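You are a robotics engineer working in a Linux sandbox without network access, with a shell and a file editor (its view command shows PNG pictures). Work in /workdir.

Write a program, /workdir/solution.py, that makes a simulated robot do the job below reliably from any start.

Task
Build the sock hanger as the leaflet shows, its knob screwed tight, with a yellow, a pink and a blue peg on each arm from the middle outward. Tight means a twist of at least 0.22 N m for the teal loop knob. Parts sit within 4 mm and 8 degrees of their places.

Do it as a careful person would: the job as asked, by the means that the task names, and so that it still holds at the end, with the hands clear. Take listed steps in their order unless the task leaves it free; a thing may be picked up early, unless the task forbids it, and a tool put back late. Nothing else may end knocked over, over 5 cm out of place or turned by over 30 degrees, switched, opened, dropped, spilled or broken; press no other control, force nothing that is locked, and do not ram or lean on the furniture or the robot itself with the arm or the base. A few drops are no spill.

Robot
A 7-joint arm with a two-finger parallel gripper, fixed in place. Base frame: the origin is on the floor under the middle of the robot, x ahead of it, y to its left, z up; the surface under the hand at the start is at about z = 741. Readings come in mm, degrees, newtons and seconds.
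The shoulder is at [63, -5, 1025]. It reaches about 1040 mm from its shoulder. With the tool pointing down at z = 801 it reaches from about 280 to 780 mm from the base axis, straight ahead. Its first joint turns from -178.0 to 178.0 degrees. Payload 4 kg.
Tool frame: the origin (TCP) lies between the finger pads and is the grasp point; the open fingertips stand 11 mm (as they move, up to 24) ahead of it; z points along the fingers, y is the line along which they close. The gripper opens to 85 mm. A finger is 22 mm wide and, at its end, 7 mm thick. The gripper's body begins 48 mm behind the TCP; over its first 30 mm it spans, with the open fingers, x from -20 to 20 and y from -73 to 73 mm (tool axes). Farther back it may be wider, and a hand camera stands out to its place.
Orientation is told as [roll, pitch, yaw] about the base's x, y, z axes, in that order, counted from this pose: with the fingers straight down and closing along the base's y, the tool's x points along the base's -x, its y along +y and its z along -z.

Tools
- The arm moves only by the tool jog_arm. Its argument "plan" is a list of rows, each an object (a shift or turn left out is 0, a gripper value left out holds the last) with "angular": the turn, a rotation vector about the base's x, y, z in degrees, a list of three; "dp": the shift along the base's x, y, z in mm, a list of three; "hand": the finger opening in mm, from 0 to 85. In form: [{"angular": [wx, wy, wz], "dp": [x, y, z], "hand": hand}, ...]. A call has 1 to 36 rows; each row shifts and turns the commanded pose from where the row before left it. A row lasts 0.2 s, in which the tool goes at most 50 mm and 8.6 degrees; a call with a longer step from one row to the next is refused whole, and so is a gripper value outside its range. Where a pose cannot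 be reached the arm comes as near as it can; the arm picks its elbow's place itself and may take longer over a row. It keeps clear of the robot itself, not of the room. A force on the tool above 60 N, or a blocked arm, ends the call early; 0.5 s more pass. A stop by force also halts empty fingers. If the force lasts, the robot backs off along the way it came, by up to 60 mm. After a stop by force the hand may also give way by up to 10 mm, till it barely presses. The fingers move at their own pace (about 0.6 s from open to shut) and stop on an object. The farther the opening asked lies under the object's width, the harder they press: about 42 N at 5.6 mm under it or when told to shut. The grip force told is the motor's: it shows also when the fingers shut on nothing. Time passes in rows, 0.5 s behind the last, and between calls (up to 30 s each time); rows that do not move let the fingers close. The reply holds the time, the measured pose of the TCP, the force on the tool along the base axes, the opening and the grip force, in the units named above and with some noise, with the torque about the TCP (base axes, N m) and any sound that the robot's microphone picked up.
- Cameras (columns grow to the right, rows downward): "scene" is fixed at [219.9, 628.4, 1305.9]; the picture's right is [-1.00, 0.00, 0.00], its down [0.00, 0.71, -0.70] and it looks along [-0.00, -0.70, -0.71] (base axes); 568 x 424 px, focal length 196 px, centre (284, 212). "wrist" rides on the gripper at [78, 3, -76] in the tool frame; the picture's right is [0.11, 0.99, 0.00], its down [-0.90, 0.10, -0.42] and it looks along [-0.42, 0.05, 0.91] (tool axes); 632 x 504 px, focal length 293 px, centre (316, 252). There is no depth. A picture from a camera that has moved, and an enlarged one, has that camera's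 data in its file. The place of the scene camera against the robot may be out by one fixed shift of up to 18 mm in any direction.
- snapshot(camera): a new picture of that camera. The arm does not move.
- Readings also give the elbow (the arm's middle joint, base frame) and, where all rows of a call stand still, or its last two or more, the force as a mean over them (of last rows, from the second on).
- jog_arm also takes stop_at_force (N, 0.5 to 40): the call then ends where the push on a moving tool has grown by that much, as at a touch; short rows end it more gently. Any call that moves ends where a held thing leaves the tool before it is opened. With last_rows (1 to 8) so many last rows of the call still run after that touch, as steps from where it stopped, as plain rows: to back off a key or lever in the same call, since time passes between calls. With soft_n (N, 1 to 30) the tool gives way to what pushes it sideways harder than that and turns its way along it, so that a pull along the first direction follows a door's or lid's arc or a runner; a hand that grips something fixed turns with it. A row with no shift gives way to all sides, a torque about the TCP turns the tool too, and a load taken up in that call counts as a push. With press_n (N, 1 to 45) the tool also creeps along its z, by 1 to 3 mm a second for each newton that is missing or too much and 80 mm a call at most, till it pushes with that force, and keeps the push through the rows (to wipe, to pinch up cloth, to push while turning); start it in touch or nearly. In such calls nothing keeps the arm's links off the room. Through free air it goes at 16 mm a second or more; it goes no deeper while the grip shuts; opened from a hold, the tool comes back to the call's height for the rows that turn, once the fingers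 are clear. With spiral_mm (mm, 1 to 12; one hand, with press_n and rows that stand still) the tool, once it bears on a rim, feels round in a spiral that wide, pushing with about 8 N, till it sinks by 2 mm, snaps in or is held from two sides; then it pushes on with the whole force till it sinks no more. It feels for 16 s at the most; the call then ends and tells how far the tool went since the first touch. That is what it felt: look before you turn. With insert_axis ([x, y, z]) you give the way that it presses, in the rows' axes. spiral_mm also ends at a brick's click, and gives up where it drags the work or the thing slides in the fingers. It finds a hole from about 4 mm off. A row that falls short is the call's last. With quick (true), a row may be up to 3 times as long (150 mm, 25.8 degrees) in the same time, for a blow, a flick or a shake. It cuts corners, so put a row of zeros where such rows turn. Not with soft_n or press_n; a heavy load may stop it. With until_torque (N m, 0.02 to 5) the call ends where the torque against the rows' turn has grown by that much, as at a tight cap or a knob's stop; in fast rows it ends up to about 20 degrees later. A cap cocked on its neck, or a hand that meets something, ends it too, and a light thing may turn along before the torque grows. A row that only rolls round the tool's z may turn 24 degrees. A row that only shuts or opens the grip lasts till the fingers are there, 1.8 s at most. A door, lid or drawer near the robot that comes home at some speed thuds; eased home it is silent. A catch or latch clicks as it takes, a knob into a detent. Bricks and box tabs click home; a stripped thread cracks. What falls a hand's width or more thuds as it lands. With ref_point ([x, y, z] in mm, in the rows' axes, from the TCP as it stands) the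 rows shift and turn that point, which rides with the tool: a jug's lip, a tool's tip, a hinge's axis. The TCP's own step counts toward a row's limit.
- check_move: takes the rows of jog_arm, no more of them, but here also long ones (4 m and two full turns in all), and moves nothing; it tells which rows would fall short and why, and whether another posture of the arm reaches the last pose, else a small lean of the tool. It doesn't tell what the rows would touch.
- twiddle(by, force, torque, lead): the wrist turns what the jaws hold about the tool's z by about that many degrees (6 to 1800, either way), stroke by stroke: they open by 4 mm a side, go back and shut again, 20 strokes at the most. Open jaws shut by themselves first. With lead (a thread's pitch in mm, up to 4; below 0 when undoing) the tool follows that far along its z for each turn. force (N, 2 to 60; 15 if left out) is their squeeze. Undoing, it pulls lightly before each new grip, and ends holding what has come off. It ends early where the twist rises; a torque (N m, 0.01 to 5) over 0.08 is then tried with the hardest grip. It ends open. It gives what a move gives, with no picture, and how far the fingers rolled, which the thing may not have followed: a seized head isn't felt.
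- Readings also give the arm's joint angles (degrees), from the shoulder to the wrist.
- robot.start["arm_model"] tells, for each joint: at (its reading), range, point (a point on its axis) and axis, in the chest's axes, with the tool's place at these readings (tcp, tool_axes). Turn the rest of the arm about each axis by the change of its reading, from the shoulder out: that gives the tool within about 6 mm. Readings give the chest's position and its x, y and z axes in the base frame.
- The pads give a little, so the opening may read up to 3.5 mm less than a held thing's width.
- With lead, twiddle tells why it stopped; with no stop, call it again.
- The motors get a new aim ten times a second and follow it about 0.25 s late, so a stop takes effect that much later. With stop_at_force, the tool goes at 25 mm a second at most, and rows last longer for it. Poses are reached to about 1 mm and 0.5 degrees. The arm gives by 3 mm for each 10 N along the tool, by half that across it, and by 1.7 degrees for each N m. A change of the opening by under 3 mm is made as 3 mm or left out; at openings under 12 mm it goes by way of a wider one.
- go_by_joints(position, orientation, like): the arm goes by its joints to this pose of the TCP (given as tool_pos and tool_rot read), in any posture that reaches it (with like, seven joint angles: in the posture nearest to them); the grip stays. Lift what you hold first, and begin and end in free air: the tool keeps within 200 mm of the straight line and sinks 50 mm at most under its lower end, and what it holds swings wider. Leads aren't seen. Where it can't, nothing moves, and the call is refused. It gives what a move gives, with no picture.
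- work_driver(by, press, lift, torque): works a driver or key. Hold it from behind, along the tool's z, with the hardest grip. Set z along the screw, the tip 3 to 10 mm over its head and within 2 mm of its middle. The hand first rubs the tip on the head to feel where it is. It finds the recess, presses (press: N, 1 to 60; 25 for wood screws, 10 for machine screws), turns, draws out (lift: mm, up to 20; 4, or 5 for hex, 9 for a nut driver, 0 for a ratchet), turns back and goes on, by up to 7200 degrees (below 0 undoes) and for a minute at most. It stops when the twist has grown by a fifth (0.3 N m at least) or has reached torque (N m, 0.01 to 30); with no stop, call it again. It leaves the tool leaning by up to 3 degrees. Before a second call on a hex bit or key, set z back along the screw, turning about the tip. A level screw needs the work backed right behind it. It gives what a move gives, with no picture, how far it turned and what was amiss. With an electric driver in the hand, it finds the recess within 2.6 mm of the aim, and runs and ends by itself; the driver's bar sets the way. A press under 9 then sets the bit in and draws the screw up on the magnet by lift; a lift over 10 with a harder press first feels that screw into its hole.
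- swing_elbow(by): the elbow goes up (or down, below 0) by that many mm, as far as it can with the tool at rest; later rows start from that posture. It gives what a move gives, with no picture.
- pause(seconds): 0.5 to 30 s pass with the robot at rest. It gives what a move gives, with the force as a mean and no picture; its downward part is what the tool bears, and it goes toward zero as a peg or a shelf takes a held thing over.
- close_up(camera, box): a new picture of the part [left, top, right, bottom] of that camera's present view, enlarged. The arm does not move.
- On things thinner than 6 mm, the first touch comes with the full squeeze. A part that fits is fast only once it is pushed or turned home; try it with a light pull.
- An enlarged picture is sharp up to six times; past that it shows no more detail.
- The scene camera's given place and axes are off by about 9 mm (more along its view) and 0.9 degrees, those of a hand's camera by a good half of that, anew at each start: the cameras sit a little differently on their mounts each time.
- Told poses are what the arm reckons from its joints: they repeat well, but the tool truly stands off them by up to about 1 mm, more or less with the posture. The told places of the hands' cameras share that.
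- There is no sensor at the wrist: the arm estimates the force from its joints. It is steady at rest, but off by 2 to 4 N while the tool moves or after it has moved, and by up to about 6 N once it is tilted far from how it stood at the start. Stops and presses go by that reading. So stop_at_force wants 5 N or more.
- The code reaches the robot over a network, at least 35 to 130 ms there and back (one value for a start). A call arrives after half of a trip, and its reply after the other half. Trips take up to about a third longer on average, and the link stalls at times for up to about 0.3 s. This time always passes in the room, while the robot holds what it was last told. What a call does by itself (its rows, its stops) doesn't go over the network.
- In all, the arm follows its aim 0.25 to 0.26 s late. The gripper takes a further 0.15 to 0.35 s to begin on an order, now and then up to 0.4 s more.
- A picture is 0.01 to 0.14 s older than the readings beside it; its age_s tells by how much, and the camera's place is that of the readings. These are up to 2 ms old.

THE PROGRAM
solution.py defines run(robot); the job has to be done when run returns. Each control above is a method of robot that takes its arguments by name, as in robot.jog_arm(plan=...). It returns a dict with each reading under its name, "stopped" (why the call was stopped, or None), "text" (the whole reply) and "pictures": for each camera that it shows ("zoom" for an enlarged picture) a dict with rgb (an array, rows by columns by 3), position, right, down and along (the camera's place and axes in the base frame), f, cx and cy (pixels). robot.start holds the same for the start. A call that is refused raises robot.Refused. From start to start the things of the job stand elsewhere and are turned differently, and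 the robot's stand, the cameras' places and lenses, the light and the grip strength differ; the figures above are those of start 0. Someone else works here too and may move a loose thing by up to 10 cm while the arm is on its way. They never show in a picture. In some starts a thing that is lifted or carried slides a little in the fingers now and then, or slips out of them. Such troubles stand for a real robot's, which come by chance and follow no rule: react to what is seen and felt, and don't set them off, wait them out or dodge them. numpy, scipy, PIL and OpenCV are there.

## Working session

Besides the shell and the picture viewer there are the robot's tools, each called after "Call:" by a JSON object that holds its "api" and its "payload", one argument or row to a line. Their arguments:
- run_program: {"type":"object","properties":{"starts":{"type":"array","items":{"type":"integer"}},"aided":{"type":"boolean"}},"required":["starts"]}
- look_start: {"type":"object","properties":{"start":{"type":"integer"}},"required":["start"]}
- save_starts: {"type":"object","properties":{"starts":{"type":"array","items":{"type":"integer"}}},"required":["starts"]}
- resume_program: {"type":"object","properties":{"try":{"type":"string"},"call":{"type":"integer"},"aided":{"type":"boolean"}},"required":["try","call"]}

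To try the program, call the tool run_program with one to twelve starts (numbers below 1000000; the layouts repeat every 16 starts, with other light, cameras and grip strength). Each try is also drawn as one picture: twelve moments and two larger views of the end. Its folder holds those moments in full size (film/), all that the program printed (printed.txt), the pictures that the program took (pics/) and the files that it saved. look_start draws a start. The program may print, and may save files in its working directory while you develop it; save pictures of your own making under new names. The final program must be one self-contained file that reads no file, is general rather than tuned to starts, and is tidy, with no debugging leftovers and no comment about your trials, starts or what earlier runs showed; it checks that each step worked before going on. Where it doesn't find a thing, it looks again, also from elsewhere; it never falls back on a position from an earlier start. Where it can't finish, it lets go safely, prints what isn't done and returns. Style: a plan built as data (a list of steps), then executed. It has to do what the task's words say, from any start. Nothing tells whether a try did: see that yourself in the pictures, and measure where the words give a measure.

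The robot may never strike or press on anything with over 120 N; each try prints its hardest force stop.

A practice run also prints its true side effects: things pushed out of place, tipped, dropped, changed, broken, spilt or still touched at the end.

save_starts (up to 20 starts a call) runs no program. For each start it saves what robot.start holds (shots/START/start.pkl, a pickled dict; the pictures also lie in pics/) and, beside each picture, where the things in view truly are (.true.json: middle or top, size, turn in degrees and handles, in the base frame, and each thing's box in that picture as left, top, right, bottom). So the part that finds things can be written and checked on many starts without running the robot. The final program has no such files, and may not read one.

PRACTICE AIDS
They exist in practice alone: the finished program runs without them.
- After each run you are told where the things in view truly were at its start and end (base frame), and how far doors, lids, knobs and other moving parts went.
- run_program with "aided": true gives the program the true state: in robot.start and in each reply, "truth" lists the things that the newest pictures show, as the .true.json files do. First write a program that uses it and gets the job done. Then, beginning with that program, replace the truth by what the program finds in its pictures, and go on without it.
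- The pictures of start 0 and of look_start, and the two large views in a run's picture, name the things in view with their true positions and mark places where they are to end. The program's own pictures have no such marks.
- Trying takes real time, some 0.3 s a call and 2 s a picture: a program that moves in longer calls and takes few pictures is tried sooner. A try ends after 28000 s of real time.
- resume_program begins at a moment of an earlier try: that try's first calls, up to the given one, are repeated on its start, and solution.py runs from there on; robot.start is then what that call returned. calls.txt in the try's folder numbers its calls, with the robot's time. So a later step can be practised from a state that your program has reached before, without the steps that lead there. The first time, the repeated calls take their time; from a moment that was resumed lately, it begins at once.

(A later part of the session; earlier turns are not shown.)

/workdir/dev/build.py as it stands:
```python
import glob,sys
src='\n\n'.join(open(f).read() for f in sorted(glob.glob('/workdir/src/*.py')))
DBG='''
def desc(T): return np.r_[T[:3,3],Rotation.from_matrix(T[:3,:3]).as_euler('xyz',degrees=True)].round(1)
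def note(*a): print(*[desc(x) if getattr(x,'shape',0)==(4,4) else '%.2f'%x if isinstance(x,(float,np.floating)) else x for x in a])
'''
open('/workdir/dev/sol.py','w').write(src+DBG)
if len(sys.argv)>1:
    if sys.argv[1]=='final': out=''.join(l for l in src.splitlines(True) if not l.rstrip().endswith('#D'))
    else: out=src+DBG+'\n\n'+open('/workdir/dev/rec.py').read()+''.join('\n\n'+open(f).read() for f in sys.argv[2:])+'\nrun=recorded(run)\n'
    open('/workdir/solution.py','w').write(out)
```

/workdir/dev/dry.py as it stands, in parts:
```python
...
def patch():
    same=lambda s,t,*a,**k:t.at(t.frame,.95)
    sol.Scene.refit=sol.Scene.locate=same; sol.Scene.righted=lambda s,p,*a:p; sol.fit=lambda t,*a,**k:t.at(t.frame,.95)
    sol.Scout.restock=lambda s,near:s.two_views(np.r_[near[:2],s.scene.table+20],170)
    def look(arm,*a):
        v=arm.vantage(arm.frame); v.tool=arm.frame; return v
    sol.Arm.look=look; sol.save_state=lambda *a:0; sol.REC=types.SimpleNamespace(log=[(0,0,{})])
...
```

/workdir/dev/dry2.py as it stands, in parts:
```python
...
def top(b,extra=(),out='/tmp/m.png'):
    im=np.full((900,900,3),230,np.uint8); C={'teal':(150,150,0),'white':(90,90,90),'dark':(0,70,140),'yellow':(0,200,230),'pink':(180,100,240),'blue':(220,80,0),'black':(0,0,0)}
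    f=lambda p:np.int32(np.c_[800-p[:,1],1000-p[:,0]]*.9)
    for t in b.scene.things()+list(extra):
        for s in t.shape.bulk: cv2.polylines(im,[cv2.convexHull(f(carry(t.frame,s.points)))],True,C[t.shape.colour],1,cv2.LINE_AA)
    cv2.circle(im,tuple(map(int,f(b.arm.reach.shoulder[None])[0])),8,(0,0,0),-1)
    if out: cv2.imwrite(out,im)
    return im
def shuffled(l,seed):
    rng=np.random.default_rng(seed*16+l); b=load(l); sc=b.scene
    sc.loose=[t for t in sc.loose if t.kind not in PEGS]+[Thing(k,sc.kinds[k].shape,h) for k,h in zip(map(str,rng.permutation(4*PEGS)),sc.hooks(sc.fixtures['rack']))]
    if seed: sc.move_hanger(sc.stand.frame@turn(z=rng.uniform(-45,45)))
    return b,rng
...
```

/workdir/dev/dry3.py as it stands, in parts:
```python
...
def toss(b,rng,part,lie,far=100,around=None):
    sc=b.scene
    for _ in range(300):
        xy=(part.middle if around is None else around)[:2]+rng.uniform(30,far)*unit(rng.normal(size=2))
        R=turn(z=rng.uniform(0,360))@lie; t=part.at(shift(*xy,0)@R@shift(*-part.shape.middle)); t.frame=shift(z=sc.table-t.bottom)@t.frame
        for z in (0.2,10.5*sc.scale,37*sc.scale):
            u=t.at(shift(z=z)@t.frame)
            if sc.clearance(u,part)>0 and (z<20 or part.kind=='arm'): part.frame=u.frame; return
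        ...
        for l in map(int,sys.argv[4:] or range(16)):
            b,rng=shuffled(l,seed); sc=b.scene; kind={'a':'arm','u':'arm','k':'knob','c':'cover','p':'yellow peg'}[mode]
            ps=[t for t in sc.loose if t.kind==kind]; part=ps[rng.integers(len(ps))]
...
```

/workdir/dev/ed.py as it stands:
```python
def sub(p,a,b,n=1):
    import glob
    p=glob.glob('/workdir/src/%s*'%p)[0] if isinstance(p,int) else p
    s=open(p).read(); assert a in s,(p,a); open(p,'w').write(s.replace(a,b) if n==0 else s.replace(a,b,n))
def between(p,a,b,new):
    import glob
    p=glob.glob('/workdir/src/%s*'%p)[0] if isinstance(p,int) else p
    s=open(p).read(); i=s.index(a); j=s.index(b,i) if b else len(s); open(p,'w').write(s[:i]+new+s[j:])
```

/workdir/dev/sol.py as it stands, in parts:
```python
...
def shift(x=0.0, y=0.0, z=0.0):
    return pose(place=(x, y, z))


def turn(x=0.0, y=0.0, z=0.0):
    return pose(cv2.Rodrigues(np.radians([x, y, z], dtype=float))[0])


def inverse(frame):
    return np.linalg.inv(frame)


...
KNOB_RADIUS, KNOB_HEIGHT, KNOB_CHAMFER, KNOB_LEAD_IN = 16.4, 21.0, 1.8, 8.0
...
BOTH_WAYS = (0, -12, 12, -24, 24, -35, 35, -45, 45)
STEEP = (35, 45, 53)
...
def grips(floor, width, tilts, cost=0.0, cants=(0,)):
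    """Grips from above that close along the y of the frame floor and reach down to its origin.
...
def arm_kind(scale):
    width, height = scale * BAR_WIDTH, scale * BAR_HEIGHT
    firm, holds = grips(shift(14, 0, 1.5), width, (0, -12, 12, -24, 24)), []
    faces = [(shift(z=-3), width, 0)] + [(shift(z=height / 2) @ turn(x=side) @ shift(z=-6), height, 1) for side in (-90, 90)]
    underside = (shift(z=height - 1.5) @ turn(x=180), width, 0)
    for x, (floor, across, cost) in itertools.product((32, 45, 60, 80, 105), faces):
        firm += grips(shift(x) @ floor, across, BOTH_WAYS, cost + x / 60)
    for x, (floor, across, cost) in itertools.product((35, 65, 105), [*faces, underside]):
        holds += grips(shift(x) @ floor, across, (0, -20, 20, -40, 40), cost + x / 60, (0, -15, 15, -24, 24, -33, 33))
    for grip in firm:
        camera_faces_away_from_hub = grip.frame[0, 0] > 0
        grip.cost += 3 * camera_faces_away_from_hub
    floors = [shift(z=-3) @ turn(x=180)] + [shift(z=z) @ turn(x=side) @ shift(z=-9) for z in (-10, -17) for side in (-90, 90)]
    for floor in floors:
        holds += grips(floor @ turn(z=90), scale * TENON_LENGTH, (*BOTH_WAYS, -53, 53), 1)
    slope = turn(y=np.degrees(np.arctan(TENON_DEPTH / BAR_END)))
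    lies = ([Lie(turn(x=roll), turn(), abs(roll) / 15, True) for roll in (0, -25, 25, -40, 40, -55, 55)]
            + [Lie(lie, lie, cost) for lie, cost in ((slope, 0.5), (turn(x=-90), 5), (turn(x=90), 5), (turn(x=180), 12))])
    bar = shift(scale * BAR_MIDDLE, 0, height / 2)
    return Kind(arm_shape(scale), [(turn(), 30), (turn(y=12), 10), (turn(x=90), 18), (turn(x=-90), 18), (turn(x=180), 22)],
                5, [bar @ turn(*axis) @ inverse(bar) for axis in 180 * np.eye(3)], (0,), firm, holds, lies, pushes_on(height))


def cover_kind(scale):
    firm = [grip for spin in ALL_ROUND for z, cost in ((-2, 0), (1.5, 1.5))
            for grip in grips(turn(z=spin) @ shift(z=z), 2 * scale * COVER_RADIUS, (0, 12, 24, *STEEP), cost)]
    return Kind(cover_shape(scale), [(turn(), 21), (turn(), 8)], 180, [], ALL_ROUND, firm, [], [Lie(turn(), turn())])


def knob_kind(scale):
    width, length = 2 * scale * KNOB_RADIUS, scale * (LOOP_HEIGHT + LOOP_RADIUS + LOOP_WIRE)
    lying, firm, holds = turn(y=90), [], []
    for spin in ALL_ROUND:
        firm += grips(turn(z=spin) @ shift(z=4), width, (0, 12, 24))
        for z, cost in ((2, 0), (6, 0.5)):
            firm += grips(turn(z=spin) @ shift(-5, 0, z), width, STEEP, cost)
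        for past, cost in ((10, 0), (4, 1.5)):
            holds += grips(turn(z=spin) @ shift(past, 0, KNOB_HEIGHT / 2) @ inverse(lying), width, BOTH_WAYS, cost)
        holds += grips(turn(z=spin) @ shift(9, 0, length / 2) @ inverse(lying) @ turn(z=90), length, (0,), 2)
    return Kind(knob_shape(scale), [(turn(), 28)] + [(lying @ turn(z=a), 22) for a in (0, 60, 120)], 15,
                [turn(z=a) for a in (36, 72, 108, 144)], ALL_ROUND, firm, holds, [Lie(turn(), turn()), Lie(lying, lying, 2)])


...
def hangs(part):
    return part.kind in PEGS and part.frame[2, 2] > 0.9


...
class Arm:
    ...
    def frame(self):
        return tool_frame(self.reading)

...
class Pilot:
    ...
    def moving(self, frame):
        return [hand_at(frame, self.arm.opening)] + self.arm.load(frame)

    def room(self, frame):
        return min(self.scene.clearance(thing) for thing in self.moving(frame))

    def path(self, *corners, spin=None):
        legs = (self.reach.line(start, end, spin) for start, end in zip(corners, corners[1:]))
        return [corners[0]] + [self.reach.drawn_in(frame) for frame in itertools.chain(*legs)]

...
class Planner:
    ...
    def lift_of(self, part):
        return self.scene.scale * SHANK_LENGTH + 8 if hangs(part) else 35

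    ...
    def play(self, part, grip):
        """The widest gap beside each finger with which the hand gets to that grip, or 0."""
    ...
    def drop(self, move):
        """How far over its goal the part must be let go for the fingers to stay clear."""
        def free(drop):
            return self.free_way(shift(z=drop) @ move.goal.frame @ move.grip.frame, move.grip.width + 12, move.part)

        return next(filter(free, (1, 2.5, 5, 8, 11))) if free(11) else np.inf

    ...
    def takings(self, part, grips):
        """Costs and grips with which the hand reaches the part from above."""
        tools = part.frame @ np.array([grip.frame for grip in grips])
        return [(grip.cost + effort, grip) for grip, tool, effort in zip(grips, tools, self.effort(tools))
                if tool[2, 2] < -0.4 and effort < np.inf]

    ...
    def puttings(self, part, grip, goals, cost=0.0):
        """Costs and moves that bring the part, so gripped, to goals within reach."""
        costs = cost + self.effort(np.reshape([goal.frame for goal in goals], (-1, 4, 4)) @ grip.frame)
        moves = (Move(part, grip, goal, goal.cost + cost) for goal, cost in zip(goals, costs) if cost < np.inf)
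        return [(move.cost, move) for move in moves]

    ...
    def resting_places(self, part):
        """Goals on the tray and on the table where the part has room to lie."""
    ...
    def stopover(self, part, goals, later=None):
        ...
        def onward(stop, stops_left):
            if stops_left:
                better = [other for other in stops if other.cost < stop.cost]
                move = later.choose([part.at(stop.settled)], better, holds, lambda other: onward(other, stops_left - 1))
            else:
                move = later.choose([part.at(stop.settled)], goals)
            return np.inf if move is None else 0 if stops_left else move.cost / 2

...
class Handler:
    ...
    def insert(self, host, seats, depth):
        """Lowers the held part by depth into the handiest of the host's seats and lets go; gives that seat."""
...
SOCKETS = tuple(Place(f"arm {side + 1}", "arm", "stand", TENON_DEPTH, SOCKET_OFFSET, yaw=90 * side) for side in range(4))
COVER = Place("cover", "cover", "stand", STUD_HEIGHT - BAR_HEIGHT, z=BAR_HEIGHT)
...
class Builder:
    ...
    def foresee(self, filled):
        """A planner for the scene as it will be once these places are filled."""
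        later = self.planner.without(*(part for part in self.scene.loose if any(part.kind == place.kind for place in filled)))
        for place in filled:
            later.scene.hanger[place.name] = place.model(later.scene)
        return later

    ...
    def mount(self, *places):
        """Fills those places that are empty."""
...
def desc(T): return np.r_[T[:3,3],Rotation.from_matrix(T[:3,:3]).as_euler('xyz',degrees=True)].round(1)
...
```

View /tmp/m.png

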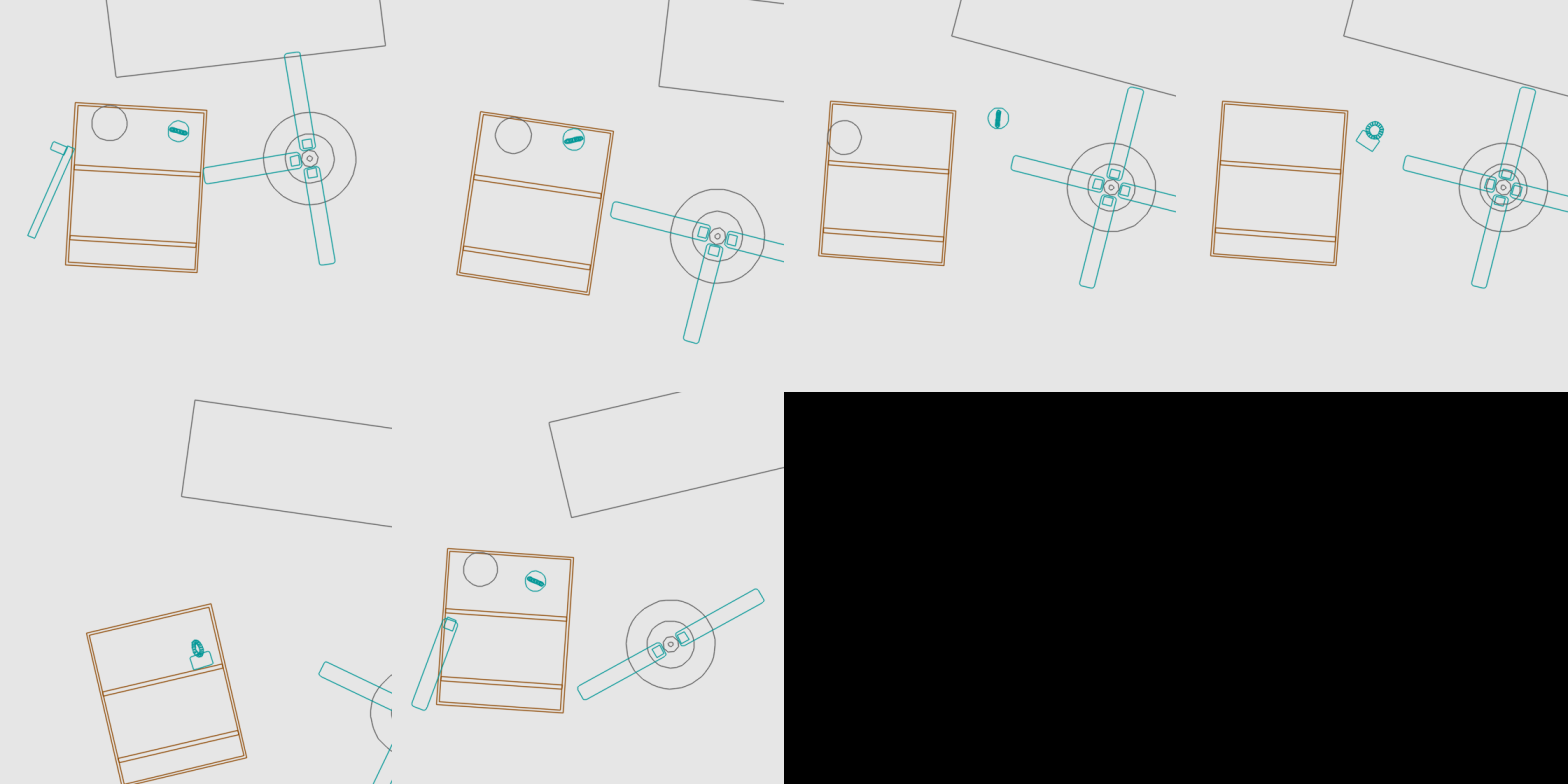

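```bash
cd /workdir && python3 - <<'E'
import sys; sys.path.insert(0,'dev')
from ed import *
sub(15,'''        for past, cost in ((10, 0), (4, 1.5)):
            holds += grips(turn(z=spin) @ shift(past, 0, KNOB_HEIGHT / 2) @ inverse(lying), width, BOTH_WAYS, cost)''','''        for past, z, cost in ((10, 10, 0), (4, 10, 1.5), (4, 16, 2)):
            holds += grips(turn(z=spin) @ shift(past, 0, z) @ inverse(lying), width, BOTH_WAYS, cost)''')
sub(15,"(0, 12, 24, *STEEP), cost)]","(0, 12, 24, 30, 40, *STEEP), cost)]")
sub(15,'''    for x, (floor, across, cost) in itertools.product((35, 65, 105), [*faces, underside]):''','''    edges = [(floor @ shift(z=9), across, 2) for floor, across, _ in faces[1:]]
    for x, (floor, across, cost) in itertools.product((35, 65, 105), [faces[0], underside, *edges]):''')
E
cat > dev/t37.py <<'E'
from dry3 import *
import traceback
def case(mode,l,seed):
    b,rng=shuffled(l,seed); sc=b.scene; kind={'a':'arm','u':'arm','k':'knob','c':'cover','p':'yellow peg'}[mode]
    ps=[t for t in sc.loose if t.kind==kind]; part=ps[rng.integers(len(ps))]
    lie={'a':[turn(y=9),turn(x=90),turn(x=-90)],'u':[turn(x=180)],'k':[turn(y=90)@turn(z=rng.uniform(0,180))],'c':[turn()],'p':[turn(y=90)]}[mode]
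    toss(b,rng,part,lie[rng.integers(len(lie))],100); return b,part
patch(); sol.note=lambda *a:0; ims=[]
for c in (('a',8,2),('u',14,1)):
    b,_=case(*c)
    try: b.mount(*SOCKETS)
    except Trouble as e:
        fs=[f for f,_ in traceback.walk_tb(e.__traceback__)]; print([f.f_code.co_name for f in fs]); L=fs[-2].f_locals
        ex=b.pilot.moving(L['start'])+(b.pilot.moving(L['end']) if 'end' in L else []); ims.append(top(b,ex)); print(desc(L['start']),b.pilot.room(L['start']))
b,part=case('k',2,1); P=b.foresee((*SOCKETS,COVER)); k=b.scene.kinds['knob']; stops=P.resting_places(part)
for c,g in P.takings(part,k.grips+k.holds):
    if P.play(part,g): pu=P.puttings(part,g,stops); print(desc(part.frame@g.frame),round(g.width),c,P.play(part,g),len(pu),sum(P.drop(m)<99 for _,m in pu))
if ims: cv2.imwrite('/tmp/m.png',np.hstack(ims)[:700])
E
python3 dev/t37.py
```

```text
['<module>', 'mount', 'shift_for_grip', 'set_down', 'travel', 'hover', 'rise', 'climb', 'safest']
[518.45 478.4  800.63 180.     0.    33.96] 2.5525774060418005
[659.82 495.97 773.   168.46  23.57 141.99] 32 0.3040019234116249 10 55 21
[658.17 497.12 772.67 167.17  34.32 139.34] 32 0.6072514900280466 10 56 19
[ 656.94  498.18  771.57 -165.22  -44.04  -43.73] 32 1.0212341823150228 10 39 17
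[659.21 495.05 778.9  168.46  23.57 141.99] 32 1.801483793960016 10 55 22
[657.57 496.2  778.57 167.17  34.32 139.34] 32 2.105998619876193 10 56 21
[ 657.57  496.2   778.57 -167.17  -34.32  -40.66] 32 2.105998619876193 10 48 23
[ 656.34  497.26  777.47 -165.22  -44.04  -43.73] 32 2.5114838618278497 10 39 17
[664.23 491.75 778.9  168.46  23.57 141.99] 32 2.30866561323607 10 53 22
[662.58 492.91 778.57 167.17  34.32 139.34] 32 2.6068975424051173 10 56 21
[ 662.58  492.91  778.57 -167.17  -34.32  -40.66] 32 2.6068975424051173 10 48 23
[ 661.35  493.96  777.47 -165.22  -44.04  -43.73] 32 3.0119393908515493 10 39 17
```

View /tmp/m.png

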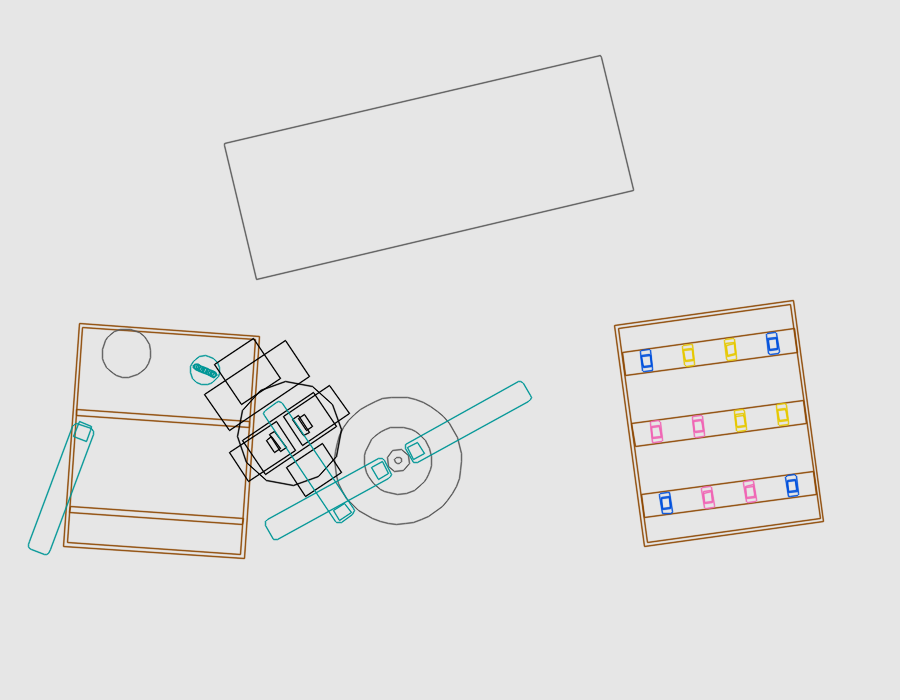

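```bash
cd /workdir && python3 - <<'E'
import sys; sys.path.insert(0,'dev')
from ed import *
sub(65,"if hangs(part) else 35","if hangs(part) else 44")
sub(65,"better = [other for other in stops if other.cost < stop.cost]","better = [other for other in stops if other.cost < max(stop.cost, 4)]")
E
rm /tmp/f_*; python3 dev/build.py dev; cp -r src /tmp/src_020; (OMP_NUM_THREADS=1 nice nohup sh -c 'python3 dev/dry3.py k 1 4; python3 dev/dry3.py c 1 2; python3 dev/dry3.py a 2 5; python3 dev/dry3.py u 1 3' > /tmp/a.txt 2>&1 &) ; sleep 3; OMP_NUM_THREADS=1 timeout 500 python3 dev/dry2.py 0 1 2 4 5 6 8 9 10 11 12 13 14 15 > /tmp/b.txt 2>&1; cat /tmp/b.txt | sed -E 's/ [a-z]\([01]\.[0-9],p10,s0\.[0-9]\)//g; s/ +/ /g'
```

```text
2/0 ok 9s short 0 a(1.3,p2.5,s0.1) a(3.7,p10,s0.1) DOWN[498 599 777 0 0 16]
4/0 ok 21s short 0 DOWN[637 168 750 0 0 -5] a(0.0,p7,s0.0) a(1.4,p2.5,s0.0) DOWN[518 508 786 0 0 -5]
5/0 ok 9s short 0 DOWN[ 566 505 776 -174 90 0]
6/0 ok 11s short 0 DOWN[554 257 742 82 0 43] a(2.0,p10,s0.0) b(2.6,p10,s0.0)
8/0 ok 7s short 0 a(0.1,p2.5,s0.0) a(0.1,p2.5,s0.0) a(2.8,p10,s0.0) DOWN[459 553 787 0 0 -28]
9/0 ok 8s short 0 a(0.0,p2.5,s0.0) a(2.9,p10,s0.0) DOWN[478 538 768 0 0 -16]
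10/0 ok 11s short 0 DOWN[ 510 335 757 -146 90 0] a(0.1,p7,s0.0) a(2.8,p10,s0.1) DOWN[477 470 776 0 0 -4]
11/0 ok 11s short 0 a(3.4,p10,s0.0) DOWN[470 600 778 0 0 31] DOWN[537 578 768 131 -90 0]
12/0 ok 11s short 0 DOWN[ 547 123 762 90 60 -177] a(0.1,p7,s0.0)
13/0 ok 10s short 0 a(0.3,p2.5,s0.0) DOWN[461 544 785 0 0 7] DOWN[461 544 785 0 0 7] p(0.3,p10,s1.0)
14/0 ok 9s short 0 a(3.0,p2.5,s0.0) DOWN[550 559 776 0 0 176] a(3.1,p10,s0.0)
15/0 ok 7s short 0 a(3.5,p10,s0.0) DOWN[488 544 776 0 0 17]
```

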